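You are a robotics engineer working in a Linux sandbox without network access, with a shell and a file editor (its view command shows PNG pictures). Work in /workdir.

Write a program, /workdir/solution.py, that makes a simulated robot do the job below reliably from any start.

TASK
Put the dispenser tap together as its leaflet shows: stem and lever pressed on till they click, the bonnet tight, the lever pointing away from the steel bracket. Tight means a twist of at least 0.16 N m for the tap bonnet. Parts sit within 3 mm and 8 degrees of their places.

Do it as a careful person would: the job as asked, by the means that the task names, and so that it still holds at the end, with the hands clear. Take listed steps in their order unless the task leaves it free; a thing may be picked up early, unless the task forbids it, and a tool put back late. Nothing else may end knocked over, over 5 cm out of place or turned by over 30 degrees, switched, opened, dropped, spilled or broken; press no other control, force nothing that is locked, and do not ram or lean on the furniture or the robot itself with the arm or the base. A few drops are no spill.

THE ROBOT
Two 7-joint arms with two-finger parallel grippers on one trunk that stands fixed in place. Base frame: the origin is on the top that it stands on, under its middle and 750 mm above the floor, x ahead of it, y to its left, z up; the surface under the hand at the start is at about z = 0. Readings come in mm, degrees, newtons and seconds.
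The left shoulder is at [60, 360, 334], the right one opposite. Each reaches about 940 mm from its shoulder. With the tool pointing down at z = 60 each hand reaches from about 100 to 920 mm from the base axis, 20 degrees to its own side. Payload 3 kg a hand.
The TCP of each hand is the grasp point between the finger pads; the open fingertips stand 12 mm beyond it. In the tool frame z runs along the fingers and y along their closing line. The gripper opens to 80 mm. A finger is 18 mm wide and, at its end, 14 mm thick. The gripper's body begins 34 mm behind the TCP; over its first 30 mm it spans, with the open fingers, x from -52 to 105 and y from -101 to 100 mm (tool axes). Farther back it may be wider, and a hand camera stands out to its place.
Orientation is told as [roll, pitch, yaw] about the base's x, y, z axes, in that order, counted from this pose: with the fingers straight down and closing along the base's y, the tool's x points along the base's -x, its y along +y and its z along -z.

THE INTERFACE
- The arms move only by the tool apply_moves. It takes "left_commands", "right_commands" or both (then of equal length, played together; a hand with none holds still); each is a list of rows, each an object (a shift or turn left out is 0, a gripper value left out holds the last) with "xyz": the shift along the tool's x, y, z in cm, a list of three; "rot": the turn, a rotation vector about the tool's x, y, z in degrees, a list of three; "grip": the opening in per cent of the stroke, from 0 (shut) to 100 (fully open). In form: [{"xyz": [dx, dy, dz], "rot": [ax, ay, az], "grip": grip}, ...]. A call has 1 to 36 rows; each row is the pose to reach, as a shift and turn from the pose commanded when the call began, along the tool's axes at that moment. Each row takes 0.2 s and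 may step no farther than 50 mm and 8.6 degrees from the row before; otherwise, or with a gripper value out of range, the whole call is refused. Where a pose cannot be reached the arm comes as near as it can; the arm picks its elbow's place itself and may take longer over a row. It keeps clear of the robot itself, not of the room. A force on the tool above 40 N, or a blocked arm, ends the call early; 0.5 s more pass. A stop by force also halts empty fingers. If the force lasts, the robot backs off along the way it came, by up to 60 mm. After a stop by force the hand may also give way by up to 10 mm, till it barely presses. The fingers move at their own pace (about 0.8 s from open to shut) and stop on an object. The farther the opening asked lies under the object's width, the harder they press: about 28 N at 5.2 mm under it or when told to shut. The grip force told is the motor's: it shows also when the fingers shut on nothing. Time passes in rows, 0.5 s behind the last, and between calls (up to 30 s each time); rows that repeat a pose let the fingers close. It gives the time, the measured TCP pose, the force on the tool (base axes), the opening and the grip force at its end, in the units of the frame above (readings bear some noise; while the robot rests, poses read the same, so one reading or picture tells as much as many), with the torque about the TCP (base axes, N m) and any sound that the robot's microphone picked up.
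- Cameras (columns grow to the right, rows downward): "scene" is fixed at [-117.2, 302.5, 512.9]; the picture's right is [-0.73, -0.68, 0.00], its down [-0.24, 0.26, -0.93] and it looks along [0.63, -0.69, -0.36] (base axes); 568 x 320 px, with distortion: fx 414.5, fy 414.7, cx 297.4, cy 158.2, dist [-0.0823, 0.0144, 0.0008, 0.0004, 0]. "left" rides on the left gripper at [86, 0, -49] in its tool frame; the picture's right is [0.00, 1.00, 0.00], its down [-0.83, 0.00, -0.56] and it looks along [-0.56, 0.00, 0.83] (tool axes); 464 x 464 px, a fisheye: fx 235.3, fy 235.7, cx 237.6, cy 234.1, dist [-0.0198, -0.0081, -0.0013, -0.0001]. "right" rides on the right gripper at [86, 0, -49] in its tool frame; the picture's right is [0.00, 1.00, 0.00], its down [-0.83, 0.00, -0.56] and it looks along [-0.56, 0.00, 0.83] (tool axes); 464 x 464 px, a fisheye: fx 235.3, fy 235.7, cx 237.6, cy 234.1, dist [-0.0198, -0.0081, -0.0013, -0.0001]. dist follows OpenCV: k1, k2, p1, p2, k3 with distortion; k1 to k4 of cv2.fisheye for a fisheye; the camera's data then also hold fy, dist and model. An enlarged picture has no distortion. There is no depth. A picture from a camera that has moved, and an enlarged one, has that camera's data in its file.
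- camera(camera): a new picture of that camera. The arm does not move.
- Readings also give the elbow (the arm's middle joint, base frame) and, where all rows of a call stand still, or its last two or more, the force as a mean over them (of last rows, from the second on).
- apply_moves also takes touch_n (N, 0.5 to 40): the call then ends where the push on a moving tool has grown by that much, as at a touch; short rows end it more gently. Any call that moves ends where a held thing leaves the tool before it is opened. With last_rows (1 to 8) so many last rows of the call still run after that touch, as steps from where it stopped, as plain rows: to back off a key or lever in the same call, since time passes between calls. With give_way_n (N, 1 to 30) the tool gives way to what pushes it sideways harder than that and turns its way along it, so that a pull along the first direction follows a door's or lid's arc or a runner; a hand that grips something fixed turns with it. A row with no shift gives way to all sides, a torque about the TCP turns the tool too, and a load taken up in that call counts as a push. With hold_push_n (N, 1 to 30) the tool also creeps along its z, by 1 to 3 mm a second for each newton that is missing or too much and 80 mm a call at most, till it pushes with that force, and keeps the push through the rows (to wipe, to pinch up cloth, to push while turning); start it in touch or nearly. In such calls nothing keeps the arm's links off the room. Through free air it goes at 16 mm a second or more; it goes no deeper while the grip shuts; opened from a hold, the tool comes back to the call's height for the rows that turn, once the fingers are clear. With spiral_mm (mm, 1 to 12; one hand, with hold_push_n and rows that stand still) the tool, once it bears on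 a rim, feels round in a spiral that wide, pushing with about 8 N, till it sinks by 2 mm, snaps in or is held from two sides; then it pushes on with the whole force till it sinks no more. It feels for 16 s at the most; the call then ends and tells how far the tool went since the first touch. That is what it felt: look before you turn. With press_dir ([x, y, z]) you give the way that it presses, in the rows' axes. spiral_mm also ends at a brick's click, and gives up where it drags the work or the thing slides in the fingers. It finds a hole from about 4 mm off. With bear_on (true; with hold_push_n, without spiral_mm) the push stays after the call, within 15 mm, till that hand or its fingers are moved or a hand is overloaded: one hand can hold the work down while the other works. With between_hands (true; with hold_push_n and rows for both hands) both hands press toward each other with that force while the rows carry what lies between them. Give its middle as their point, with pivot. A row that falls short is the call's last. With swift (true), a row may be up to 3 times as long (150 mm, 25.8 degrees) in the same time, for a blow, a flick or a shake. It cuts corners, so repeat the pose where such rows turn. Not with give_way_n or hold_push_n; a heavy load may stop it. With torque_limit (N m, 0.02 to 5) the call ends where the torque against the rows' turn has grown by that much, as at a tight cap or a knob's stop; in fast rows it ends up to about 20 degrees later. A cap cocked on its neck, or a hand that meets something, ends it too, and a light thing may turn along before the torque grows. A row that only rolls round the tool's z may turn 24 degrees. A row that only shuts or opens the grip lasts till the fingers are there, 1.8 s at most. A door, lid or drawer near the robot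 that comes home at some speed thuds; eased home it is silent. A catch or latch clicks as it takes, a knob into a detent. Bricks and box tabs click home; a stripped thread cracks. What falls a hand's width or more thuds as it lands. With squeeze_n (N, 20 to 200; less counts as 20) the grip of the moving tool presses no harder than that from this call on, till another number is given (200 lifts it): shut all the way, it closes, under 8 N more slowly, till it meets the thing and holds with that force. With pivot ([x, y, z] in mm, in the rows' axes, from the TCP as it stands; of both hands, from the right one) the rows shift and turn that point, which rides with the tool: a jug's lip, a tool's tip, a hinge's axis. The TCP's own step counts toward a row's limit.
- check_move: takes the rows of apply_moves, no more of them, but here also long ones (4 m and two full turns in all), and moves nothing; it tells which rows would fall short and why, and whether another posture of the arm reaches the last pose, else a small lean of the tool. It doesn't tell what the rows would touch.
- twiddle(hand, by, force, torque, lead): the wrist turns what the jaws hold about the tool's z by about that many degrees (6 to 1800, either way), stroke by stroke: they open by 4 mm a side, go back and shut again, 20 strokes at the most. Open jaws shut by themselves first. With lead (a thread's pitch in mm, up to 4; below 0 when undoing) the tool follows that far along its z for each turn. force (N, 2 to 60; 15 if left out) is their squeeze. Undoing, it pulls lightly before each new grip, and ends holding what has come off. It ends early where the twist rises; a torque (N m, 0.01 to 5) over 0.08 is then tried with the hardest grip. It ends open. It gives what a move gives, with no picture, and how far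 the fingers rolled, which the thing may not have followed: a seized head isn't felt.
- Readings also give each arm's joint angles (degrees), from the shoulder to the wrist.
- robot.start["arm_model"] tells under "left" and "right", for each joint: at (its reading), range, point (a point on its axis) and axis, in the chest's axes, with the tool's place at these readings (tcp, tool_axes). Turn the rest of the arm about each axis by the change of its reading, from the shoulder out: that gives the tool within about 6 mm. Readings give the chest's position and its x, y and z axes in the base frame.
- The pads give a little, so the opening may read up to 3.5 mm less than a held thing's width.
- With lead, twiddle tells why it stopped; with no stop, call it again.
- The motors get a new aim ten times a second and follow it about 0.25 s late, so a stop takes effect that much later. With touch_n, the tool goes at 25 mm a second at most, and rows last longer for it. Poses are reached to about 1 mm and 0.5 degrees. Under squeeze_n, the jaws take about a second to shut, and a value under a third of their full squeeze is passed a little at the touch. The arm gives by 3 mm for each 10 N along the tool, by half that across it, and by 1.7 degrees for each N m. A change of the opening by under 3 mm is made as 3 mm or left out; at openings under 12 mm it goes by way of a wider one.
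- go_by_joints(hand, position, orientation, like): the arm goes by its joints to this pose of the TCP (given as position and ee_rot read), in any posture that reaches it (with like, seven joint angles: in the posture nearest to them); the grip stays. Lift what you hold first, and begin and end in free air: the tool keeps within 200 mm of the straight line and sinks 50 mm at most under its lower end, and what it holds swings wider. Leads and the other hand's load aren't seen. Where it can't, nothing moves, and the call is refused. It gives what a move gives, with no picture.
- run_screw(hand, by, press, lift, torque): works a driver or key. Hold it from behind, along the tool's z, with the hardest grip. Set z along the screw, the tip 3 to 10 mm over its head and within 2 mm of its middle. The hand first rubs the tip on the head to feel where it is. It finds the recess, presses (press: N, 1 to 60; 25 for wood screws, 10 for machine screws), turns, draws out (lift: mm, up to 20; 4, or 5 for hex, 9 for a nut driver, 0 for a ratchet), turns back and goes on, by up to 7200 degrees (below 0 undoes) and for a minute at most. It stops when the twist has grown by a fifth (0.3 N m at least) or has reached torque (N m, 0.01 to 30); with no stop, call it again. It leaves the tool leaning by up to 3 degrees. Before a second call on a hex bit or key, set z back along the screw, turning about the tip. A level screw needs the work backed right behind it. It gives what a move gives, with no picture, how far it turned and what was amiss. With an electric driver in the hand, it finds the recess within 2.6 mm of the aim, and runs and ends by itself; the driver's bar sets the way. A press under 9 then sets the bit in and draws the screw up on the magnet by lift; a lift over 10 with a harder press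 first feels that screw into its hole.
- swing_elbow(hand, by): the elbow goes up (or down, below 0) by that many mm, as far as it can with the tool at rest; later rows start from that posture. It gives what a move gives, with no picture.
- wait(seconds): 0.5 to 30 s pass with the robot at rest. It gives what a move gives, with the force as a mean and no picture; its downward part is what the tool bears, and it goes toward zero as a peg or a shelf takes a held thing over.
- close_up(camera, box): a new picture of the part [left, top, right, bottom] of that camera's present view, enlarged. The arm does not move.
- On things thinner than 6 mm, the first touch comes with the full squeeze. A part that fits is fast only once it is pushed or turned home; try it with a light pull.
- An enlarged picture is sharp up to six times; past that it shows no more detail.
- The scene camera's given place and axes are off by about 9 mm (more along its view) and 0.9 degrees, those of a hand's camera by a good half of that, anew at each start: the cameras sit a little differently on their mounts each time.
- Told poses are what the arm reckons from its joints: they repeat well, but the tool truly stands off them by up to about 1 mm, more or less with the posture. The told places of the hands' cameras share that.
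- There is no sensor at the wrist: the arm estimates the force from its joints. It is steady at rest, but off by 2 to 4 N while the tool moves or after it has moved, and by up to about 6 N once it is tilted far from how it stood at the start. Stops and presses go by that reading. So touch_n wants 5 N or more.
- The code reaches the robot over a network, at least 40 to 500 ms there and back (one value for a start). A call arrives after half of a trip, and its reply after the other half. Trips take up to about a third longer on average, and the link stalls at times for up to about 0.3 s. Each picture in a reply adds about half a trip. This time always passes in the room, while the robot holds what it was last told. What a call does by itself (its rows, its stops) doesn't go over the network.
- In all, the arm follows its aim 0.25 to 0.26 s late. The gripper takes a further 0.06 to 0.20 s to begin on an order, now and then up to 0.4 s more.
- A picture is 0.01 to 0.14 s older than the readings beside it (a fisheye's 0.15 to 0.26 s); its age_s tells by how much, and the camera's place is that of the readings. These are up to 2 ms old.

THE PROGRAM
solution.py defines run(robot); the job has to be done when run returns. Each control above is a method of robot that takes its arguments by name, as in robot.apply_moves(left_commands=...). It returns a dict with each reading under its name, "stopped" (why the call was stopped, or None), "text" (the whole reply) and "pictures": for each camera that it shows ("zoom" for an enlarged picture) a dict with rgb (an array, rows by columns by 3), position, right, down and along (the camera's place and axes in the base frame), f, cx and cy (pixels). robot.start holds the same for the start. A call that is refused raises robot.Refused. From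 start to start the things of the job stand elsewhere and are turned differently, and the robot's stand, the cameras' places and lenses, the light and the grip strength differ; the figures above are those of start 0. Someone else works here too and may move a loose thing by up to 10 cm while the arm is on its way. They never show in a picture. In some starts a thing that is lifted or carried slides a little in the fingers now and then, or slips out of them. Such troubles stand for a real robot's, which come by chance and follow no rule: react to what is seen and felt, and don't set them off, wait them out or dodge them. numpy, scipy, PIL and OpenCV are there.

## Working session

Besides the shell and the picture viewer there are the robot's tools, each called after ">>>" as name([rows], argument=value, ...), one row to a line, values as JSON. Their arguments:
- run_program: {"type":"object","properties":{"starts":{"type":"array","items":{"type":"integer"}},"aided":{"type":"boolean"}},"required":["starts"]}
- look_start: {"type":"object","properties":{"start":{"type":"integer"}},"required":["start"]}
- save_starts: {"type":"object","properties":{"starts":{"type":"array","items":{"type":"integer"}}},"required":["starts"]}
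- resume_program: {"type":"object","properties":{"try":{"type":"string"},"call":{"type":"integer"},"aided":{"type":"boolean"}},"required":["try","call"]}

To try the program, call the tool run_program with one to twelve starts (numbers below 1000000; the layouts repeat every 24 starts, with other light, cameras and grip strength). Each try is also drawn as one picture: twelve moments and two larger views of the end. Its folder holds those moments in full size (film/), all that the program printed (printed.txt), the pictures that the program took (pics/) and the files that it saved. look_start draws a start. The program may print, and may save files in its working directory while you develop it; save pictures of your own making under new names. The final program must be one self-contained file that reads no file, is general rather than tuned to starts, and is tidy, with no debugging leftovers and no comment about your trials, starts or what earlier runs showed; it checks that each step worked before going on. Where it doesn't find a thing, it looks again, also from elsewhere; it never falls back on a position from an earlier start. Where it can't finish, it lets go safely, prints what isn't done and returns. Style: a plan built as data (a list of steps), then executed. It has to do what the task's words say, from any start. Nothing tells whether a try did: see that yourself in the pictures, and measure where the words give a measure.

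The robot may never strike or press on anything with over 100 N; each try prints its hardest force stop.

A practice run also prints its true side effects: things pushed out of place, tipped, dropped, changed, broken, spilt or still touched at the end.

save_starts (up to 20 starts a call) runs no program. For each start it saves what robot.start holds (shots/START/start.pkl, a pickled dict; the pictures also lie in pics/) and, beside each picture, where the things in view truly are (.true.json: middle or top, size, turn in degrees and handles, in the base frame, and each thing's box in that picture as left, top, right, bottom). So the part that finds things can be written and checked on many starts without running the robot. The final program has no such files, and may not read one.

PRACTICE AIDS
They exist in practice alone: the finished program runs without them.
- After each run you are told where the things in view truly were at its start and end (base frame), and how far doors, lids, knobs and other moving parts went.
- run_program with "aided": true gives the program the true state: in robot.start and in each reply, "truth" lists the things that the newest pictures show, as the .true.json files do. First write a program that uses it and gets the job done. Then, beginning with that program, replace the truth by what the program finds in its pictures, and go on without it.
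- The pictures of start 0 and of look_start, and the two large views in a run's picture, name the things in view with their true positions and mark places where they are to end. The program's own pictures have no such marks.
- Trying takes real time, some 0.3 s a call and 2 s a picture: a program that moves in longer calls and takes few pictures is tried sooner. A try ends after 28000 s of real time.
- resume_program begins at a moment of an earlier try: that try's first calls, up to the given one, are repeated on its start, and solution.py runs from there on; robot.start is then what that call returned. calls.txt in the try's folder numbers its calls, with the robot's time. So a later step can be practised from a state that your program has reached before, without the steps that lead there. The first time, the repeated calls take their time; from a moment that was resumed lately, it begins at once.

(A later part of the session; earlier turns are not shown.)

```bash
cd /workdir && cat src/d_kinematics.py src/e_collision.py; sed -n '/STEP put the bonnet/,$p' runs/036_start86/log.txt | sed 's/  */ /g' | cut -c1-260 | head -70
```

```text
# ---------------------------------------------------------------- the right arm's kinematics

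SHOULDER = np.array([60.0, -360, 334])
LINKS = np.array([SHOULDER, (0, 0, 0), (0, 0, 316), (82.5, 0, 0), (-82.5, 0, 384), (0, 0, 0), (-88, 0, 207)])
JOINT_AXES = (2, 1, 2, 1, 2, 1, 2)
JOINT_RANGE = np.array([(-164, 164), (-99, 99), (-164, 164), (6, 174), (-164, 164), (-33, 179), (-209, 119)])


def about(axis, radians):
    """A stack of turns about one coordinate axis."""
    i, j = (axis + 1) % 3, (axis + 2) % 3
    out = np.zeros(np.shape(radians) + (3, 3))
    out[..., axis, axis] = 1
    out[..., i, i] = out[..., j, j] = np.cos(radians)
    out[..., j, i] = np.sin(radians)
    out[..., i, j] = -out[..., j, i]
    return out


def link_frames(joints):
    """The poses of the seven links for each posture; the last one is the tool's."""
    joints = np.radians(joints)
    frames = np.zeros(joints.shape + (4, 4))
    frames[..., 3, 3] = 1
    place, axes = np.zeros(3), np.eye(3)
    for i, (link, axis) in enumerate(zip(LINKS, JOINT_AXES)):
        place = place + axes @ link
        axes = axes @ about(axis, joints[..., i])
        frames[..., i, :3, :3], frames[..., i, :3, 3] = axes, place
    return frames


def tool_at(joints):
    return link_frames(joints)[..., 6, :, :]


def joint_room(joints):
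    """Degrees left to the nearest joint limit."""
    return np.minimum(joints - JOINT_RANGE[:, 0], JOINT_RANGE[:, 1] - joints).min(-1)


def postures(tool, step=4):
    """Postures that put the tool at that pose, sampled along the last joint."""
    q7 = np.radians(np.arange(*JOINT_RANGE[6], step)).repeat(2)
    branch = np.resize([1, -1], len(q7))
    wrist_axes = tool[:3, :3] @ about(2, -q7)
    reach = SHOULDER - tool[:3, 3] + wrist_axes @ LINKS[6]
    upper, lower = LINKS[2] + LINKS[3], LINKS[4]
    a, b, far = np.linalg.norm(upper), np.linalg.norm(lower), np.linalg.norm(reach, axis=1)
    with np.errstate(invalid="ignore"):
        q4 = np.radians(angle(upper, lower)) + np.arccos((far ** 2 - a * a - b * b) / (2 * a * b))
        back = -about(1, -q4) @ upper - lower
        x, y, z = np.einsum("nji,nj->in", wrist_axes, reach)
        q6 = branch * np.arccos(back[:, 2] / np.hypot(x, z)) - np.arctan2(x, z)
    q5 = np.arctan2(0, back[:, 0]) - np.arctan2(y, np.cos(q6) * x + np.sin(q6) * z)
    m = wrist_axes @ (about(1, q4) @ about(2, q5) @ about(1, q6)).transpose(0, 2, 1)
    q1, q3 = np.arctan2(m[:, 1, 2], m[:, 0, 2]), np.arctan2(m[:, 2, 1], -m[:, 2, 0])
    q2 = np.arctan2(np.hypot(m[:, 0, 2], m[:, 1, 2]), m[:, 2, 2])
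    found = np.degrees(np.r_[np.c_[q1, q2, q3, q4, q5, q6, q7], np.c_[q1 + np.pi, -q2, q3 + np.pi, q4, q5, q6, q7]])
    middle = JOINT_RANGE.mean(1)
    found = wrap(found - middle) + middle
    return found[joint_room(found) > 0]


def between(start, goal, step, turn_step):
    """Poses along the straight way from one pose to another, the goal included."""
    way = difference(start, goal)
    count = int(max(np.linalg.norm(way[:3]) / step, np.linalg.norm(way[3:]) / turn_step)) + 1
    return [nudged(start, way * (i + 1) / count) for i in range(count)]


def follow(joints, tools):
    """The postures that the arm takes, with the least joint motion, along a row of tool poses."""
    path = []
    for tool in tools:
        for _ in range(3):
            frames = link_frames(joints)
            axes = frames[np.arange(7), :3, JOINT_AXES]
            slopes = np.c_[np.cross(axes, frames[6, :3, 3] - frames[:, :3, 3]) / 300, axes].T
            gap = np.r_[(tool[:3, 3] - frames[6, :3, 3]) / 300,
                        np.radians(turn_of(tool[:3, :3] @ frames[6, :3, :3].T))]
            joints = joints + np.degrees(slopes.T @ np.linalg.solve(slopes @ slopes.T + 1e-4 * np.eye(6), gap))
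        path.append(joints)


# ---------------------------------------------------------------- keeping clear

def prism(outline, ys):
    """A solid from an outline in x and z, drawn out along y."""
    return np.array([(x, y, z) for x, z in outline for y in ys], float)


FINGER = (prism([(s * x, z) for s in (-1, 1) for x, z in ((8.8, -6), (8.8, 9.5), (6.5, 12))], (0, 15)),
          np.vstack([box((-9, 9), (8, 15), [4]), box((-10.5, 10.5), (12, 27), (-24, -34))]))
PALM = (np.vstack([box((-x, x), (-y, y), zs) for x, y, zs in ((10, 92, [-34]), (18, 83, [-34]), (12, 102, (-45, -100)),
                                                              (20, 92, (-45, -100)))]),
        box((-31, 31), (-50, 50), (-75, -113)), box((-52, -20), (-15, 15), (-46, -84)),
        prism([(70, -50), (90, -46), (107, -64), (108, -76), (100, -90), (70, -80)], (-18, 18)),
        prism([(20, -85), (30, -105), (100, -90), (70, -65)], (-10, 10)),
        lathe((46, -110), (46, -165), sides=12), box((-30, 30), (-92, 80), (-113, -160)))
WRIST = lathe((48, -200), (48, -240), (48, -280), sides=12)
TRUNK = box((-250, 70), (-35, 35), (0, 1200))
PALM_MARGIN, LINK_MARGIN, SLIT = 3, 15, 0.4

# Balls that cover the arm's links: link, centre in the link's frame, radius.
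BALLS = np.array([(2, 0, 0, -170, 62), (2, 0, 0, -90, 62), (3, 0, -52, 0, 62), (3, 0, 52, 0, 62),
                  (4, 0, 0, -320, 62), (4, 0, 0, -245, 60), (4, 0, 55, -180, 45), (4, 0, 80, -120, 38),
                  (4, 0, 85, -60, 40), (4, 0, 78, 0, 54), (5, 0, 0, 0, 56), (5, -44, 0, 0, 54),
                  (5, -88, 0, -55, 36), (5, -88, 0, 0, 36), (5, -88, 0, 45, 36)], float)
# Rods that the hand and wrist must miss: link, two ends in the link's frame, radius, balls they may touch.
RODS = [(0, (0, 0, -334), (0, 0, -60), 75, 5), (1, (0, -70, 0), (0, 70, 0), 60, 6), (1, (0, 0, 0), (0, 0, 250), 62, 7),
        (4, (0, 0, -330), (0, 0, -230), 58, len(BALLS)), (4, (0, 50, -200), (0, 88, -40), 32, len(BALLS))]


class Solid:
    """An obstacle, to be missed by the margin."""

    def __init__(self, clouds, frame=np.eye(4), margin=0.0):
        self.shape, self.margin = Shape(*[carry(frame, c) for c in clouds]), margin
        self.low, self.high = self.shape.points.min(0), self.shape.points.max(0)


class Hand:
    """Points on the hand in the tool's frame, as close together as asked, and the room that each needs."""

    def __init__(self, finger_spacing, palm_spacing):
        finger, palm = skin(finger_spacing, *FINGER), np.vstack([skin(palm_spacing, *PALM), WRIST])
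        self.shut = np.vstack([finger, finger * (1, -1, 1), palm])
        self.spread = np.outer(np.repeat([0.5, -0.5, 0], [len(finger), len(finger), len(palm)]), Y)
        self.room = np.repeat([0.0, PALM_MARGIN], [2 * len(finger), len(palm)])

    def at(self, tools, openings):
        return carry_each(np.array(tools), self.shut + np.reshape(openings, (-1, 1, 1)) * self.spread)

    def gaps(self, solids, tools, openings, enough):
        """For each tool pose, the room that the hand keeps from the solids at that opening."""
        return gap(solids, self.at(tools, openings), self.room, enough)


HAND_CORNERS, COARSE_HAND, FINE_HAND = Hand(500, 500), Hand(8, 20), Hand(3.5, 10)


def hand_shape(opening):
    """What of the hand can come between its camera and a thing."""
    return Shape(box((-20, 20), (-103, 103), (-34, -100)), *[(cloud + Y * opening / 2) * (1, side, 1) for cloud in FINGER for side in (1, -1)])


def gap_to_each(solids, points, room=0.0, enough=40.0):
    """For each solid and each row of points, how much more than their room they keep from it, up to enough."""
    room = np.broadcast_to(room, points.shape[:-1])
    least = np.full((len(solids), len(points)), float(enough))
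    low, high = points - room[..., None], points + room[..., None]
    lowest, highest = low.min((0, 1)), high.max((0, 1))
    for solid, rows in zip(solids, least):
        under, over = solid.low - enough - solid.margin, solid.high + enough + solid.margin
        if (highest > under).all() and (lowest < over).all():
            near = np.nonzero(((high > under) & (low < over)).all(2))
            np.minimum.at(rows, near[0], solid.shape.distance(points[near]) - room[near] - solid.margin)
    return least


def gap(solids, points, room=0.0, enough=40.0):
    return gap_to_each(solids, points, room, enough).min(0, initial=enough)


def links_gaps(solids, path):
    """For each solid, and last for the arm itself, the room that the links keep from it in each posture."""
    frames = link_frames(path)
    holders = frames[:, BALLS[:, 0].astype(int)]
    balls = (holders[..., :3, :3] @ BALLS[:, 1:4, None])[..., 0] + holders[..., :3, 3]
    points = np.concatenate([balls, carry_each(frames[:, 6], np.vstack(PALM))], axis=1)
    radii = np.r_[BALLS[:, 4], np.zeros(points.shape[1] - len(BALLS))] + LINK_MARGIN
    least = np.full(len(path), 40.0)
    for link, start, end, radius, first in RODS:
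        a, b = carry_each(frames[:, link], np.array([start, end], float)).transpose(1, 0, 2)[:, :, None]
        t = np.clip(((points[:, first:] - a) * (b - a)).sum(-1) / ((b - a) ** 2).sum(-1), 0, 1)
        apart = np.linalg.norm(points[:, first:] - a - t[..., None] * (b - a), axis=-1)
        least = np.minimum(least, (apart - radii[first:]).min(1) - radius)
    return np.vstack([gap_to_each(solids, balls, BALLS[:, 4] + LINK_MARGIN), least])
STEP put the bonnet on the body call 190 cpu 34
PICK bonnet cost 8 point [0. 0. 8.] w 36 pitch 15 lean 15 goal [ 242.4 -338.9 14.9] open 46.0 q [ 20. 18. 8. 157. 149. -21. -181.] 28s
#191 t296 ap 2 [ 340.6 -213.3 132.7] F [ 0.1 -0.6 1.6] -0.09 op 45.8 0 
#192 t298 go [ 322.2 -236.4 119.8] [-47,11,87,156,134,-20,18] F [1.5 2.3 1.5] -0.02 op 45.8 0 dev 0 
#193 t300 go [ 306.9 -257.6 112. ] [-37,9,75,157,139,-22,-21] F [0.7 1.1 1.6] 0.05 op 45.8 0 dev 1 
#194 t302 go [ 291. -276.5 109.1] [-27,7,63,157,145,-22,-62] F [-0.5 0.3 2.3] 0.03 op 45.8 0 dev 2 
#195 t304 go [ 277.1 -291.5 110.3] [-20,6,55,158,148,-25,-99] F [ 0.7 -0.3 2.8] -0.05 op 45.8 0 dev 2 
#196 t306 go [ 264.2 -303.4 112.5] [-11,5,44,158,153,-25,-139] F [0.7 0.9 0.5] 0.09 op 45.8 0 dev 3 
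#197 t308 go [ 252.4 -310.7 117.6] [-3,4,34,159,157,-27,-178] F [ 0.7 -3.3 0.8] 0.03 op 45.8 0 dev 5 
#198 t310 go [ 241.9 -339. 58.4] [15,18,14,158,145,-21,-177] F [ 0.9 -1. 1.3] 0.01 op 45.8 0 dev 6 
#199 t311 ap 2 [ 242.4 -338.7 58. ] F [ 1.5 -0.4 2. ] 0.06 op 45.8 0 
 o18 look bonnet mid [ 249.8 -338.4 10.4] tilt 0.0 az 0 yaw 50.0 sup 0.17 TRUE [160.0, -300.0, 10.0] tilt 0
While trying to put the bonnet on the body: the bonnet is not where it was
#201 t316 ap 2 [ 242.4 -338.7 57.9] F [ 1.7 -0.3 2.1] 0.06 op 79.7 0 
#202 t318 go [ 375.5 -295.8 191.6] [-20,-6,47,148,155,-28,-200] F [ 2.6 -1.1 -0.4] -0.08 op 79.7 0 dev 7 
#203 t320 go [ 483.5 -176.5 206.3] [-21,-3,54,144,128,-2,-157] F [1.4 1.7 1.4] -0.24 op 79.7 0 dev 1 
#204 t322 go [473.5 -8. 240. ] [-13,1,54,139,100,23,-114] F [1.7 0.6 1.8] -0.08 op 79.7 0 dev 7 
#205 t324 go [456.1 32.3 271.4] [-14,2,52,134,76,43,-80] F [0.8 2.2 1.4] -0.19 op 79.7 0 dev 8 
#206 t326 go [420.1 15.4 281.8] [-30,3,64,129,50,62,-46] F [-0.4 1.5 0.6] -0.11 op 79.7 0 dev 2 
#207 t328 go [398.5 -60.9 285.3] [-36,4,66,124,26,82,-12] F [ 0.8 -1.9 2. ] 0.08 op 79.7 0 dev 6 
#208 t330 go [ 403.8 -178.8 307. ] [-49,5,76,120,1,100,22] F [ 2.4 -1.1 2.4] -0.14 op 79.7 0 dev 2 
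#216 t336 go [ 359.5 -261.3 302.7] [-24,-18,42,137,3,95,14] F [ 0.8 -0.5 2.3] -0.01 op 79.7 0 dev 0 
#217 t338 go [ 303. -305.7 333.7] [1,-42,9,153,5,89,7] F [-0.1 -0.4 1.3] 0.06 op 79.7 0 dev 0 
#225 t344 go [ 359.1 -352. 326.7] [-23,-24,26,140,1,94,8] F [ 0.5 -0.9 2.6] -0.02 op 79.7 0 dev 2 
#226 t345 go [ 412.1 -400.9 309.7] [-46,-8,43,128,-4,98,7] F [-0.2 -1.9 2.4] -0.14 op 79.7 0 dev 3 
SURVEY tap [ 337.4 -214.5 -0.5] board [ 371.3 -383.2 -0.1] 
 lever mid [ 448.4 -469.5 6. ] tilt 22.0 az 75 yaw 75.2 TRUE [448.0, -470.0, 6.0] tilt 22 
 bonnet mid [ 160.3 -301. 10.5] tilt 0.0 az -30 yaw -0.4 TRUE [160.0, -300.0, 10.0] tilt 0
PICK bonnet cost 20 point [0. 0. 8.] w 36 pitch -25 lean 25 goal [ 162.2 -299.9 15.1] open 46.0 q [ 57. 26. -34. 158. -154. -27. -32.] 45s
#234 t370 ap 2 [ 411.9 -400.7 309.9] F [-0.4 -1.6 2.9] -0.12 op 45.8 0 
#235 t372 go [ 452.9 -441.7 268.1] [-25,-9,27,139,-32,74,6] F [ 0. -1.9 2.9] 0.04 op 45.8 0 dev 1 
#236 t374 go [ 489.3 -385.6 229.8] [-4,-10,13,151,-61,50,4] F [ 1.2 -1.4 4.6] -0.08 op 45.8 0 dev 0 
#237 t376 go [ 419.3 -200.3 114.3] [19,2,1,156,-104,14,-7] F [2.8 0.6 2.1] -0.01 op 45.8 0 dev 12 
#238 t378 go [ 456.1 -212.4 156. ] [14,1,-3,148,-130,1,-12] F [0.8 1.9 1.8] -0.09 op 45.8 0 dev 15 
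#239 t380 go [ 473. -277.2 192.6] [10,0,-6,140,-156,-12,-16] F [1.3 2.7 1.3] -0.25 op 45.8 0 dev 31 
#240 t382 go [ 333.1 -233. 134.2] [15,2,-1,151,-158,-20,-12] F [ 1.1 -0.2 0.5] 0.14 op 45.8 0 dev 23 
#241 t384 go [ 192.6 -235.5 114.3] [60,4,-37,161,-155,-27,-12] F [-0.2 0.4 2.6] 0.07 op 45.8 0 dev 5 
REFUSED go_by_joints it found no way there; nothing moved [ 57.4 26.3 -33.5 158.1 -154.3 -27.3 -32.1]
#242 t386 go [ 179.5 -266.2 84.5] [58,15,-34,160,-155,-27,-22] F [0.6 0.3 0.7] 0.07 op 45.8 0 dev 1 
REFUSED go_by_joints it found no way there; nothing moved [ 57.4 26.3 -33.5 158.1 -154.3 -27.3 -32.1]
REFUSED go_by_joints it found no way there; nothing moved [ 57.6 20.5 -34. 159. -154.8 -27.3 -26.9]
#243 t388 go [ 175.6 -274.4 77.1] [57,18,-33,159,-155,-27,-24] F [-0.2 -0.6 0.8] 0.06 op 45.8 0 dev 1 
REFUSED go_by_joints it found no way there; nothing moved [ 57.6 20.5 -34. 159. -154.8 -27.3 -26.9]
#244 t389 ap 2 [ 173.7 -276.5 75.5] F [ 0.7 -0.6 1.9] 0.06 op 45.8 0 right hand out of reach, approached as far as the arm can: row 1 (row 1: the arm would meet the robot's body; short by 9.0 mm and 2.0 degrees)
While trying to put the bonnet on the body: the arm cannot get there
PICK bonnet cost 21 point [0. 0. 8.] w 36 pitch -30 lean 30 goal [ 162.8 -301. 14.9] open 46.0 q [ 20. 27. -11. 155. -160. -29. -10.] 29s
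#245 t405 ap 2 [ 173.8 -276.5 75.5] F [ 0.8 -0.6 1.9] 0.05 op 45.8 0 
REFUSED go_by_joints it found no way there; nothing moved [ 20.5 27. -10.5 155.4 -160. -29.4 -10.4]
REFUSED go_by_joints it found no way there; nothing moved [ 38.5 22.6 -21.9 157.3 -157.7 -28.2 -17.3]
REFUSED go_by_joints it found no way there; nothing moved [ 47.6 20.3 -27.5 158.3 -156.6 -27.6 -20.8]
REFUSED go_by_joints it found no way there; nothing moved [ 52.1 19.2 -30.4 158.8 -156.1 -27.3 -22.6]
#246 t407 ap 2 [ 173.8 -276.5 75.5] F [ 0.7 -0.8 2.1] 0.05 op 45.8 0 right hand out of reach, approached as far as the arm can: row 1 (row 1: the arm would meet the robot's body; short by 6.0 mm and 3.0 degrees)
While trying to put the bonnet on the body: the arm cannot get there
PICK bonnet cost 22 point [0. 0. 8.] w 36 pitch -25 lean 25 goal [ 163.7 -295.2 15.1] open 46.0 q [ 80. 29. -41. 158. -158. -26. -43.] 28s
#247 t423 ap 2 [ 173.8 -276.5 75.5] F [ 0.8 -0.6 1.9] 0.06 op 45.8 0 
REFUSED go_by_joints it found no way there; nothing moved [ 79.9 28.6 -40.6 157.9 -157.5 -25.5 -43.4]
REFUSED go_by_joints it found no way there; nothing moved [ 68.3 23.3 -36.9 158.6 -156.5 -26.3 -33.8]
REFUSED go_by_joints it found no way there; nothing moved [ 62.4 20.7 -35. 159. -156. -26.6 -29.1]
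REFUSED go_by_joints it found no way there; nothing moved [ 59.5 19.4 -34.1 159.1 -155.8 -26.8 -26.7]
#248 t426 ap 2 [ 173.8 -276.4 75.5] F [-0.1 -0.9 1.8] 0.06 op 45.8 0 right hand out of reach, approached as far as the arm can: row 1 (row 1: the arm would meet the robot's body; short by 4.0 mm and 4.0 degrees)
While trying to put the bonnet on the body: the arm cannot get there
PICK bonnet cost 26 point [0. 0. 8.] w 36 pitch -25 lean 25 goal [ 162.2 -299.9 15.1] open 46.0 q [ 54. 26. -29. 158. -158. -27. -28.] 68s
#249 t457 ap 2 [ 173.8 -276.4 75.5] F [-0.2 -0.8 1.9] 0.05 op 45.8 0 
REFUSED go_by_joints it found no way there; nothing moved [ 53.9 25.6 -29.3 157.7 -157.8 -26.8 -27.9]
REFUSED go_by_joints it found no way there; nothing moved [ 55.4 21.8 -31.2 158.5 -156.7 -26.9 -26.1]
REFUSED go_by_joints it found no way there; nothing moved [ 56.1 20. -32.1 158.9 -156.2 -27. -25.2]
REFUSED go_by_joints it found no way there; nothing moved [ 56.4 19. -32.6 159.1 -156. -27. -24.7]
#250 t460 ap 2 [ 173.8 -276.4 75.5] F [-0.1 -0.8 1.7] 0.06 op 45.8 0 right hand out of reach, approached as far as the arm can: row 1 (row 1: the arm would meet the robot's body; short by 4.0 mm and 1.0 degrees)
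While trying to put the bonnet on the body: the arm cannot get there
PICK bonnet cost 29 point [0. 0. 8.] w 36 pitch -30 lean 30 goal [ 162.8 -301. 14.9] open 46.0 q [ 20. 27. -11. 155. -160. -29. -10.] 44s
```

```bash
cd /workdir && cat runs/03[3-6]_start*/log.txt | grep -o "row [0-9]*: [^;)]*" | sed 's/row [0-9]*: //' | sort | uniq -c; cat runs/03[3-6]_start*/log.txt | grep "^REFUSED" | cut -c1-60 | sed 's/\[.*//' | sort | uniq -c; sed -n 244,246p runs/036_start86/calls.txt | cut -c1-400; ls runs/036_start86 | grep -v "^o[0-9]\|^state" ; grep -h "would meet" runs/03[3-6]_start*/log.txt | sed 's/  */ /g; s/F .*row [0-9]*://' | cut -c1-150 | grep -v "173\.[78] -276"
```

```text
     14 the arm would meet the robot's body
    104 REFUSED go_by_joints it found no way there; nothing moved 
244 389.1 s apply_moves
245 404.7 s apply_moves
246 407.3 s apply_moves
calls.txt
film
film.png
log.txt
pics
printed.txt
solution.py
#457 t615 ap 3 [ 269.8 -403.3 92.1]  the arm would meet the robot's body; short by 6.0 mm and 1.0 degrees)
#169 t233 ap 2 [ 252.1 -522.1 94.6]  the arm would meet the robot's body; short by 6.0 mm and 2.0 degrees)
#389 t565 ap 3 tou=7 [ 269.7 -416.5 35.3]  the arm would meet the robot's body; short by 4.0 mm and 0.0 degrees)
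#436 t616 ap 9 [ 270.6 -414.7 49.8]  the arm would meet the robot's body; short by 8.0 mm and 0.0 degrees)
#381 t534 ap 2 [ 260.3 -410.9 65.1]  the arm would meet the robot's body; short by 9.0 mm and 1.0 degrees)
```

View /workdir/runs/036_start86/film.png

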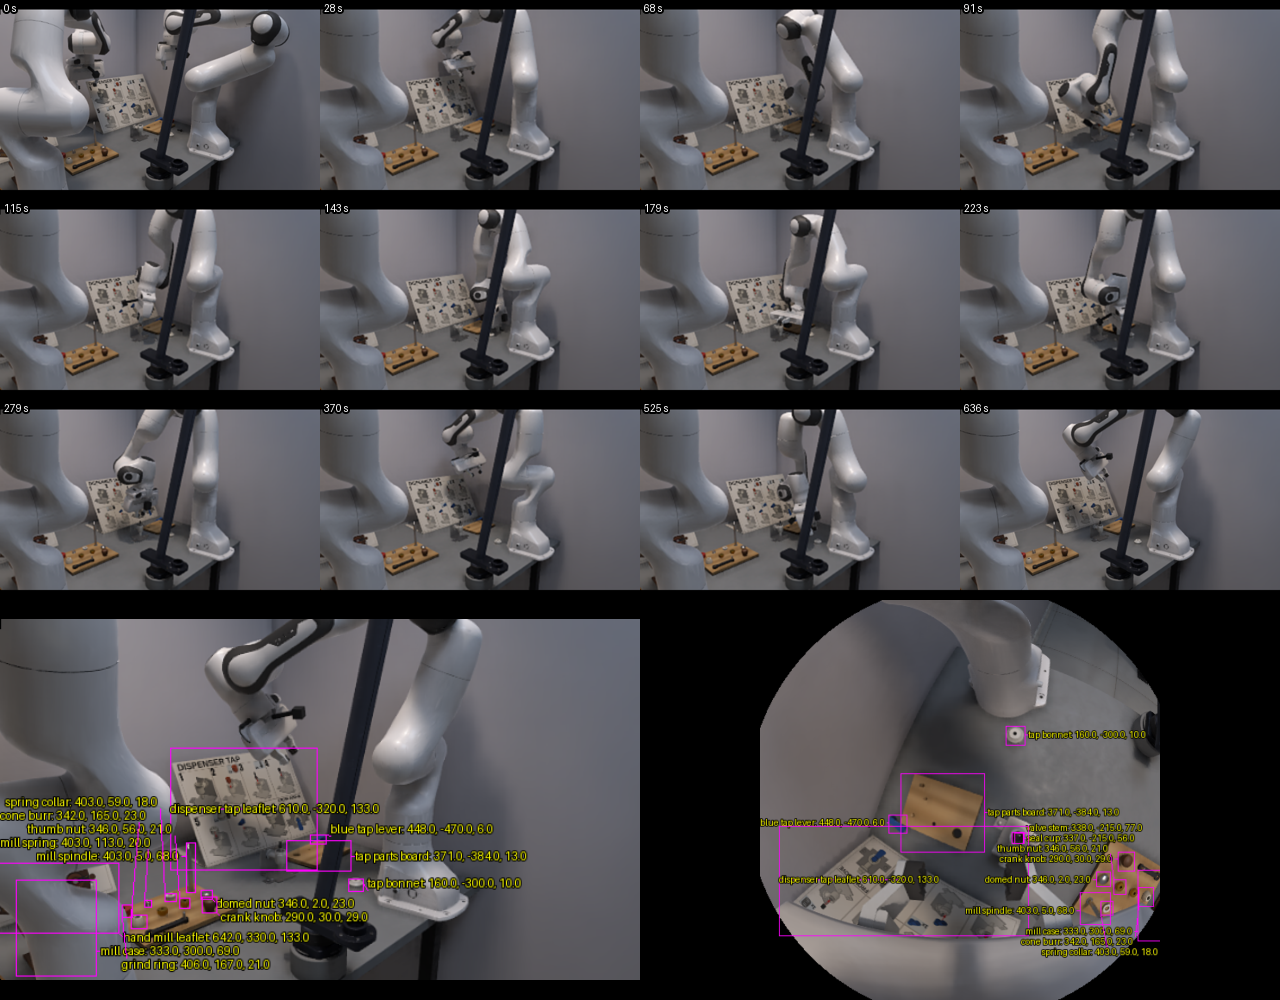

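```bash
cd /workdir && cat src/i_survey.py
```

```text
# ---------------------------------------------------------------- surveying the table

# Where the camera stands, what it looks at, and how it is turned.
STATIONS = ((((290, -240, 400), (330, -340, 0), 25), ((270, -350, 400), (330, -440, 0), -20),
             ((450, -380, 400), (340, -400, 0), 0)),
            (((370, -170, 400), (330, -240, 0), 10), ((240, -300, 410), (340, -330, 0), 0),
             ((380, -375, 400), (330, -460, 0), -8)))
TILES, TILE_HALF = list(itertools.product((-0.62, 0, 0.62), (-0.35, 0.27))), 0.36
# Maps of the table have one cell to the millimetre, rows along x and columns along y.
MAP_CORNER, MAP_SIZE = np.array([60, -820]), (600, 860)


def map_points(height, step=1):
    x, y = np.meshgrid(*[c + np.arange(0, n, step) for c, n in zip(MAP_CORNER, MAP_SIZE)], indexing="ij")
    return np.dstack([x, y, np.full(x.shape, height)]).astype(float)


def enlarged(coarse):
    """A map of every fifth cell, drawn out to all cells."""
    cells = (map_points(0)[..., 1::-1] - MAP_CORNER[::-1]) / 5
    return sample(coarse.astype(np.float32), cells)


def cell_of(points):
    return np.round(np.asarray(points)[..., :2] - MAP_CORNER).astype(int)


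class Station:
    """The pictures from one standpoint, and the map of the table that they give.

    colours are logarithms, zero for the table's middle tone.
    """

    def __init__(self, wide, tiles):
        self.wide, self.tiles = wide, tiles
        points = map_points(0, 5)
        pixels = wide.project(points)
        coarse = sample(wide.rgb, pixels) + 1.0
        total, weight = sample(wide.rgb, enlarged(pixels)).astype(np.float32) / 10, np.full(MAP_SIZE, 0.1, np.float32)
        for tile in tiles:
            pixels, inside = tile.project(points), tile.frames(points)
            if inside.sum() > 100:
                gain = np.median(coarse[inside] / (sample(tile.rgb, pixels)[inside] + 1.0), axis=0)
                pixels = enlarged(np.clip(pixels, -500, 1000))
                share = np.clip(np.minimum(pixels, len(tile.rgb) - 1 - pixels).min(2), 0, 40)
                total += sample(tile.rgb, pixels) * (share[..., None] * gain).astype(np.float32)
                weight += share
        shown = wide.shows(points.reshape(-1, 3)).reshape(points.shape[:2])
        self.shown = enlarged(ndimage.binary_erosion(shown, iterations=3, border_value=1)) > 0.99
        sharp = np.log(total / weight[..., None] + 8)
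        self.colours = cv2.GaussianBlur(sharp, (0, 0), 1)
        self.texture = np.clip(abs((sharp - self.colours).mean(2)) / 0.06 - 0.3, 0, 1)
        self.colours -= np.median(self.colours[self.shown & (weight > 1)], axis=0)
        slope = np.linalg.norm([cv2.Sobel(self.colours, cv2.CV_32F, *d) / 8 for d in ((1, 0), (0, 1))], axis=(0, 3))
        self.edges = np.clip(slope / 0.04 - 0.5, 0, 1)
        self.open = self.shown.copy()

    def shadow(self, points, height=0.0):
        """Where the points show on the map of the level at that height."""
        eye = self.wide.eye
        return eye + (points - eye) * (eye[2] - height) / np.maximum(eye[2] - points[:, 2:], 30)

    def cover(self, clouds, frame, border):
        """The cells of the map that convex solids hide."""
        mask = np.zeros(MAP_SIZE, np.uint8)
        for cloud in clouds:
            cells = cell_of(self.shadow(carry(frame, cloud)))[:, ::-1]
            cv2.fillConvexPoly(mask, cv2.convexHull(cells.astype(np.int32)), 1)
        return cv2.dilate(mask, cv2.getStructuringElement(cv2.MORPH_ELLIPSE, (2 * border + 1,) * 2)) > 0

    def block(self, clouds, frame, border):
        self.open &= ~self.cover(clouds, frame, border)

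    def mute(self, model, frame):
        """Weakens a known thing's edges in the map."""
        mask = np.zeros(MAP_SIZE, np.uint8)
        for row, column in cell_of(self.shadow(carry(frame, model.seen(self.wide, frame)[0]))):
            cv2.circle(mask, (int(column), int(row)), 3, 1, -1)
        self.texture[mask > 0] *= 0.5

    def cue(self, part):
        """Where the map has the look of the part."""
        red, green, blue = np.moveaxis(self.colours, 2, 0)
        if part is CUP:
            return red - green > 0.4
        if part is LEVER:
            return blue - red > 0.6
        if part is STEM:
            around = cv2.morphologyEx(green, cv2.MORPH_CLOSE, np.ones((25, 25), np.uint8))
            return np.clip((around - green) / 0.4 - 0.5, 0, 1) * (abs(red - blue) < 0.3) * cv2.blur(self.edges, (9, 9))
        if part is BONNET:
            around = cv2.morphologyEx(blue, cv2.MORPH_OPEN, np.ones((51, 51), np.uint8))
            return np.clip((blue - around) / 0.3 - 0.5, 0, 1) * (abs(red - blue) < 0.3) * (cv2.blur(self.edges, (15, 15)) > 0.1)
        return self.texture

    def tiles_of(self, points):
        return [tile for tile in self.tiles if tile.frames(points).any()]

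    def best_tile(self, point):
        return min(self.tiles, key=lambda tile: abs(tile.project(point) - len(tile.rgb) / 2).max())


def blend(maps, masks):
    """The mean of one map from each station, over those that see a cell; what only one sees counts half."""
    return (np.array(maps) * masks).sum(0) / np.maximum(np.sum(masks, axis=0), 2)


def best_line(evidence, slopes, length):
    """The best stretch of that length nearly along the map's rows: mean evidence, middle cell, slope."""
    rows, columns = evidence.shape
    best = []
    for slope in slopes:
        shear = np.array([[1, 0, 0], [slope, 1, -slope * columns / 2]])
        sheared = cv2.warpAffine(evidence.astype(np.float32), shear, (columns, rows),
                                 flags=cv2.INTER_LINEAR | cv2.WARP_INVERSE_MAP)
        means = cv2.blur(sheared, (length, 1), borderType=cv2.BORDER_CONSTANT)
        row, column = np.unravel_index(means.argmax(), means.shape)
        best.append((means.max(), np.array([row + slope * (column - columns / 2), column]), slope))
    return max(best, key=lambda line: line[0])


def find_wall(stations):
    """The pose of the wall on the right: origin on its foot, y into the room."""
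    def dark_line(station):
        grey = cv2.GaussianBlur(station.colours.mean(2), (0, 0), sigmaX=1, sigmaY=4)
        return np.clip((np.roll(grey, 6, 1) + np.roll(grey, -6, 1) - 2 * grey) / 0.12, 0, 1)

    evidence = blend([dark_line(s) for s in stations], [s.shown for s in stations])[:, :int(SHOULDER[1] - 100 - MAP_CORNER[1])]
    strength, cell, slope = best_line(evidence.T, np.arange(-0.2, 0.2, 0.005), 400)
    if strength < 0.35:
        raise Failed("the wall's foot is not to be seen")
    return pose([*(cell[::-1] + MAP_CORNER), 0], turn(Z * np.degrees(np.arctan(slope))))


def find_leaflet(stations):
    """The pose of the leaflet that stands behind the work."""
    def brightening(station):
        grey = cv2.GaussianBlur(station.colours[..., 0], (0, 0), sigmaX=4, sigmaY=1)
        return np.clip((np.roll(grey, -2, 0) - np.maximum(np.roll(grey, 2, 0), np.roll(grey, 5, 0))) / 0.12, 0, 1)

    evidence = blend([brightening(s) for s in stations], [s.shown for s in stations])
    evidence[:300] = 0
    strength, cell, slope = best_line(evidence, np.arange(-0.5, 0.5, 0.008), 420)
    if strength < 0.25:
        raise Failed("the leaflet's foot is not to be seen")
    frame = pose([*(cell + MAP_CORNER), 0], turn(-Z * np.degrees(np.arctan(slope))))
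    views = [s.wide for s in stations]
    frame, = search(LEAFLET, views, [frame], np.outer(np.arange(-40, 41, 2), frame[:3, 1]), 2.5, 1)
    return fit(LEAFLET, views, frame, springs(2, 10, 0.1, 0.1, 0.1, 0.5), [6, 4, 3])[0]


def last(result):
    return result[-1]


def peaks(cue, count, apart, least):
    """Places on the table where a map is highest."""
    cue, found = cue.copy(), []
    while len(found) < count and cue.max() > least:
        cell = np.unravel_index(cue.argmax(), cue.shape)
        found.append(np.r_[cell + MAP_CORNER, 0.0])
        cv2.circle(cue, (int(cell[1]), int(cell[0])), apart, 0, -1)
    return found


def wood_patches(stations):
    """The corners of a rectangle round each wooden thing."""
    warmth = blend([s.colours[..., :2].mean(2) - s.colours[..., 2] > 0.25 for s in stations], [s.shown for s in stations])
    wood = cv2.morphologyEx((warmth > 0.45).astype(np.uint8), cv2.MORPH_OPEN, np.ones((9, 9), np.uint8))
    outlines = cv2.findContours(wood, cv2.RETR_EXTERNAL, cv2.CHAIN_APPROX_SIMPLE)[0]
    return [np.c_[cv2.boxPoints(cv2.minAreaRect(o))[:, ::-1] + MAP_CORNER, np.zeros(4)]
            for o in outlines if cv2.contourArea(o) > 2500]


def fit_board(stations, corners):
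    """The pose of the parts board in a wooden patch, and the share of its edges that fits."""
    long = max(corners[1] - corners[0], corners[2] - corners[1], key=np.linalg.norm)
    views = [tile for s in stations for tile in s.tiles_of(np.vstack([corners, corners.mean(0)]))]
    guesses = [pose(corners.mean(0), turn(Z * (yaw_of(long) + by))) for by in (-6, 0, 6)]
    stiffness = springs(9, 9, 2, 0.5, 0.5, 5)
    frame, _ = fit(BOARD, views, search(BOARD, views, guesses, grid(24, 3), 3, 1)[0], stiffness, [6, 4, 2])
    return max((fit(BOARD, views, spun(frame, side), stiffness, [2, 1.5, 1]) for side in (0, 180)), key=last)


def find_tap(stations, patches):
    """The pose of the tap's body on its bracket, and the pictures that show it."""
    woods = [np.vstack([corners, corners + 25 * Z]) for corners in patches]
    busy = blend([s.edges for s in stations], [s.open & ~s.cover(woods, np.eye(4), 10) for s in stations])
    busy = cv2.GaussianBlur(busy, (0, 0), 18)
    for place in peaks(busy, 4, 60, 0.02):
        views = [s.best_tile(place + 30 * Z) for s in stations]
        guesses = search(TAP, views, [pose(place, turn(Z * yaw)) for yaw in range(0, 360, 10)], grid(42, 3), 3, 3)
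        frame, support = max((fit(TAP, views, g, springs(9, 9, 3, 0.3, 0.3, 9), [5, 3, 2, 1.5, 1]) for g in guesses), key=last)
        if support > 0.3:
            return frame, [tile for s in stations for tile in s.tiles_of(carry(frame, TAP.points))]
    raise Failed("the tap's body is not to be seen")


def calibrate(mount, tap, tap_views, pad_views):
    """Refines the camera's mount and the tap's pose together, from pictures of the tap and of the fingers."""
    def through(view, thing):
        return view.camera @ inverse(view.tool @ thing[0]) @ thing[1]

    sightings = [(v, TAP, lambda m, t, v=v: through(v, (m, t))) for v in tap_views]
    sightings += [(v, Pads(), lambda m, t, v=v: through(v, (m, v.tool))) for v in pad_views]
    (mount, tap), _ = adjust(sightings, [mount, tap], springs(9, 9, 9, 0.7, 0.7, 0.7, 9, 9, 0.3, 0.05, 0.05, 3),
                                   [3, 2, 1.5, 1, 1, 0.7, 0.5], [mount, pose(tap[:3, 3] * (1, 1, 0), turn(Z * yaw_of(tap[:3, 0])))])
    return mount, tap


def fit_part(part, views, guess, reach, tilt):
    """Fits a lying part, letting its slant change by about tilt degrees, and its height if there are several views."""
    stiffness = springs(9, 9, max(tilt / 3, 0.15) if len(views) > 1 else 0.1, tilt, tilt, 30)
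    return fit(part.shape, views, guess, stiffness, [reach, 2, 1.3, 1, 0.7, 0.7], part.middle)


def or_leaning(part, views, frame, support, enough):
    """The fit of a part at rest, or, where that is not good enough, the fit of a leaning one if it is clearly better."""
    if support > enough:
        return frame, support
    sight = unit(carry(frame, part.middle) - views[0].eye)
    starts = [shifted(frame, by * sight) for by in ((0,) if len(views) > 1 else (0, 2, -2, -4, -6))]
    fits = [fit_part(part, views, fit_part(part, views, start, 4, 30)[0], 2, 30) for start in starts]
    return max([(frame, support)] + [(f, s - part.doubt) for f, s in fits if carry(f, part.skin)[:, 2].min() > -2.5], key=last)


def locate_resting(part, views, place, levels, up):
    """The likeliest pose of a part that lies near the place with that side up, and how well it fits."""
    guesses = [frame for level in levels for frame in part.resting(up, range(0, 360, 12), (*place[:2], level))]
    guesses = search(part.shape, views, guesses, grid(15, 1.5), 1.5, 4)
    return or_leaning(part, views, *max((fit_part(part, views, g, 3, 0.2) for g in guesses), key=last), part.sure)


def locate_any(part, views, place, levels):
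    """The same for a part that has fallen over or leans on something."""
    heights = np.arange(0, levels[-1] - levels[0] + 8, 3.5)
    slants = [np.eye(3)] if part.round else [turn(Z * roll) for roll in range(0, 360, 20)]
    guesses = [part.lying(turn(Z * yaw) @ turn(Y * tilt) @ slant, (*place[:2], levels[0]))
               for tilt in range(0, 181, 18) for slant in slants
               for yaw in np.linspace(0, 360, int(20 * np.sin(np.radians(tilt))) + 1, endpoint=False)]
    guesses = search(part.shape, views, guesses, grid(12.5, 2.5, heights), 2.5, 90)
    guesses = search(part.shape, views, guesses, grid(2.4, 1.2, (-2.4, -1.2, 0, 1.2, 2.4)), 1.2, 10)
    frame, support = max((fit_part(part, views, g, 5, 15) for g in guesses), key=last)
    found = [locate_resting(part, views, place, levels, up) for up in part.rests]
    return max([found[0], (frame, support - part.doubt)] + [(f, s - part.doubt / 2) for f, s in found[1:]], key=last)


def locate_closely(part, view, frame, levels):
    """The pose of a lying part in a close picture; unless it fits very well as it was thought to lie, other ways are tried."""
    middle = carry(frame, part.middle)
    guesses = [pivoted(frame, middle, turn(by * Z)) for by in (0, -8, 8, -16, 16)]
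    guesses = [frame] + search(part.shape, [view], guesses, grid(8, 1), 1, 2)
    found, support = max((fit_part(part, [view], g, 2, 0.3) for g in guesses), key=last)
    if support > part.sure + 0.2:
        return found, support
    others = [locate_resting(part, [view], middle, levels, up) for up in part.rests]
    others = [(f, s) for f, s in others if s > max(support + 0.06, part.sure + 0.05)]
    return or_leaning(part, [view], *max([(found, support), *others], key=last), part.sure + 0.2)


def fit_held(part, view, guess, grip, lifted):
    """The pose of a part between the fingers, and how well it fits.

    One picture tells little of distance. So, if it has moved at all, a lifted part is taken to have slid downward,
    and one that was just gripped along the table or upward; either may have swivelled. Other distances are tried last.
    """
    closing = view.tool[:3, 1]
    point, down = carry(guess, grip.point), unit(closing * closing[2] - Z)
    sight, shape = unit(point - view.eye), part.squeezed(closing @ guess[:3, :3], view.opening)

    def attempt(start, way):
        swivel = np.linalg.norm(difference(guess, start)[3:])
        moved = np.linalg.norm(carry(start, grip.point) - point) + swivel / 3
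        outer = np.kron(np.eye(2), np.c_[np.cross(closing, way), closing, way])
        stiffness = outer @ springs(0.5 + moved / 4, 1, 3, part.sway, part.sway, part.sway) @ outer.T
        stiffness[:3, :3] += np.outer(sight, sight) / (0.35 + moved / 4) ** 2
        frame, support = fit(shape, [view], start, stiffness, [2, 1.3, 1, 0.7, 0.5, 0.5], grip.point)
        return part.unspun(frame, guess), support - 0.03 * (moved > 0.1) - moved / 100 - 0.012 * (swivel > 1) / part.sway

    ways = [down] if lifted else [down, np.cross(closing, down)]
    swivels = [turn(by * closing) for by in range(-36, 37, 3) if lifted or abs(by) < 10]
    swivels += [turn(by * Z) for by in range(-16, 17, 4) if not lifted and not part.round]
    starts = [(guess, np.cross(closing, sight))]
    for way, (frames, keep) in itertools.product(ways, (([guess], 1), ([pivoted(guess, point, axes) for axes in swivels], 4))):
        starts += [(start, way) for start in search(shape, [view], frames, np.outer(np.arange(-8, 12, 0.5), way), 0.6, keep)]
    best = max(itertools.starmap(attempt, starts), key=last)
    if best[1] < part.sure + 0.1 and part.crisp:
        best = max([best] + [attempt(shifted(best[0], by * sight), down) for by in (-6, -4, -2, 2, 4, 6)], key=last)
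    return best


def redness(view, points):
    """How much redder the points show than the picture as a whole."""
    colours = np.log(view.rgb.astype(np.float32) + 8)
    red = colours[..., 0] - colours[..., 1]
    return np.median(sample(red, view.project(points[view.shows(points)])[None])) - np.median(red)


def fit_in_tap(part, views, tap):
    """The pose of a part that should sit in the tap, or None if it does not show there.

    The cup's edges are dim in the bore, so it is known by its colour.
    """
    if part is CUP and redness(views[-1], carry(shifted(tap, CUP.seat * Z), lathe((6.5, 20), (8.5, 20)))) < 0.25:
        return None
    heights = np.arange(part.seat - 1, part.landing + 1.1, 0.5)
    guess, = search(part.shape, views, [spun(tap, 180)], grid(part.play, 0.8, heights), 0.7, 1)
    straight, support = fit(part.shape, views, guess, springs(0.3, 0.3, 3, 1, 1, 10), [1.5, 1, 0.7, 0.5, 0.5], part.middle)
    if support > 0.66:
        return straight
    middle = carry(guess, part.middle)
    starts = [pivoted(guess, middle, turn(by * heading(yaw))) for by in (0, 9, 18, 28) for yaw in range(0, 360, 45)]
    starts += [spun(guess, by) for by in range(10, 360, 10) if not part.round]
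    starts = search(part.shape, views, starts, grid(4.5, 1.5, np.arange(0, part.brink - part.seat, 1.5)), 1.5, 4)
    askew, askew_support = max((fit(part.shape, views, s, springs(2, 2, 5, 9, 9, 20), [2, 1.3, 1, 0.7, 0.5], part.middle)
                                for s in starts), key=last)
    if askew_support > max(0.63, support + 0.12):
        return askew
    return straight if support > (0.2 if part is CUP else 0.48) else None


class World:
    """What stands on the table: the obstacles, the poses of the loose parts and the heights of those in the tap."""

    def __init__(self):
        self.tap, self.board, self.fixed, self.places, self.seated = None, None, [], {}, {}
        self.missed = {part: [] for part in PARTS}

    def read_room(self, stations):
        """Finds the wall and the leaflet, behind which all counts as wall too; gives the wooden patches before them."""
        wall, leaflet = find_wall(stations), find_leaflet(stations)
        self.fixed = [Solid([box((-400, 1400), (-1400, 900), (-200, 0))], margin=0.8),
                      Solid([box((-900, 900), (-300, 0), (0, 1500))], wall, 1.5),
                      Solid([LEAFLET_BULK], leaflet, 3), Solid([TRUNK]),
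                      Solid([box((carry(leaflet, LEAFLET_BULK)[:, 0].max(), 1400), (-1400, 900), (0, 1500))])]
        for station in stations:
            station.block([LEAFLET_BULK], leaflet, 8)
            station.block([box((-900, 900), (-900, 0), [0])], wall, 5)
            station.block([lathe((90, 0), (75, 250)) + SHOULDER * (1, 1, 0), TRUNK], np.eye(4), 12)
        return wood_patches(stations)

    def read(self, stations):
        """Finds all that can have moved."""
        boards = [(None, 0.35)]
        for corners in self.read_room(stations):
            if corners[:, 1].min() < self.tap[1, 3] + 60:
                boards.append(fit_board(stations, corners))
                continue
            x, y, _ = corners.min(0)
            other_kit = [box((x, 900), (y, 900), (0, 140)), box((x - 40, 900), (y + 110, 900), (0, 280))]
            self.fixed.append(Solid(other_kit, margin=5))
            for station in stations:
                station.block(other_kit[:1], np.eye(4), 10)
        self.board = max(boards, key=last)[0]
        if self.board is not None:
            self.fixed.append(Solid([BOARD.clouds[0], *PEGS], self.board, 0.8))
        self.read_parts(stations)

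    def levels(self, place):
        """The heights that a part near that place may lie on."""
        if self.board is None:
            return [0.0]
        outside = (abs(carry(inverse(self.board), place)) - BOARD.points.max(0))[:2].max()
        return [level for level, possible in ((0.0, outside > -22), (BOARD_TOP, outside < 22)) if possible]

    def parts(self, but=None):
        frames = {**self.places, **{part: self.in_tap(height) for part, height in self.seated.items()}}
        return [(part, frame) for part, frame in frames.items() if part is not but]

    def blockers(self, but=None):
        things = [(TAP, self.tap), (NUT, self.tap), (BOARD, self.board)] + [(part.shape, frame) for part, frame in self.parts(but)]
        return [(shape, frame) for shape, frame in things if frame is not None]

    def solids(self, but=None):
        tap = [] if self.tap is None else [Solid(TAP_BULK, self.tap, 1.5)]
        return self.fixed + tap + [Solid(part.bulk, frame, 1) for part, frame in self.parts(but)]

    def in_tap(self, height):
        """A part's pose on the tap's axis; its x, the lever's paddle, points away from the bracket."""
        return spun(shifted(self.tap, height * Z), 180)

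    def read_parts(self, stations):
        """Finds as many of the loose parts as it can, the most striking first."""
        self.places = {}
        for station in stations:
            station.block(TAP_BULK[:4], self.tap, 3)
            station.mute(TAP, self.tap)
            for part, frame in self.parts():
                station.block(part.bulk, frame, 4)
            if self.board is not None:
                station.mute(BOARD, self.board)
        for part in (LEVER, CUP, STEM, BONNET, SPRING):
            frame = None if part in self.seated else self.find(part, stations)
            if frame is not None:
                self.places[part] = frame
                for station in stations:
                    station.block(part.bulk, frame, 4)

    def find(self, part, stations):
        """The part's pose, or None. Places where a close look has missed it are tried last."""
        def misses(trial):
            return sum(np.linalg.norm((trial[1] - other)[:2]) < 20 for other in self.missed[part])

        cue = blend([s.cue(part) for s in stations], [s.open for s in stations])
        cue = cv2.GaussianBlur(cue, (0, 0), part.radius / 2)
        eye = np.mean([s.wide.eye for s in stations], axis=0)
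        places = [place + (eye - place) * (np.mean(self.levels(place)) + 9) / eye[2]
                  for place in peaks(cue, 4, int(part.radius) + 8, max(0.6 * cue.max(), 0.05))]
        for usual, place in sorted(itertools.product((True, False), places), key=misses):
            views = [s.best_tile(place) for s in stations]
            for view in views:
                view.blockers[1:] = self.blockers()
            frame, support = (locate_resting(part, views, place, self.levels(place), part.rests[0]) if usual
                              else locate_any(part, views, place, self.levels(place)))
            if support > part.sure - (0 if usual else 0.15):
                return frame
        return None
```

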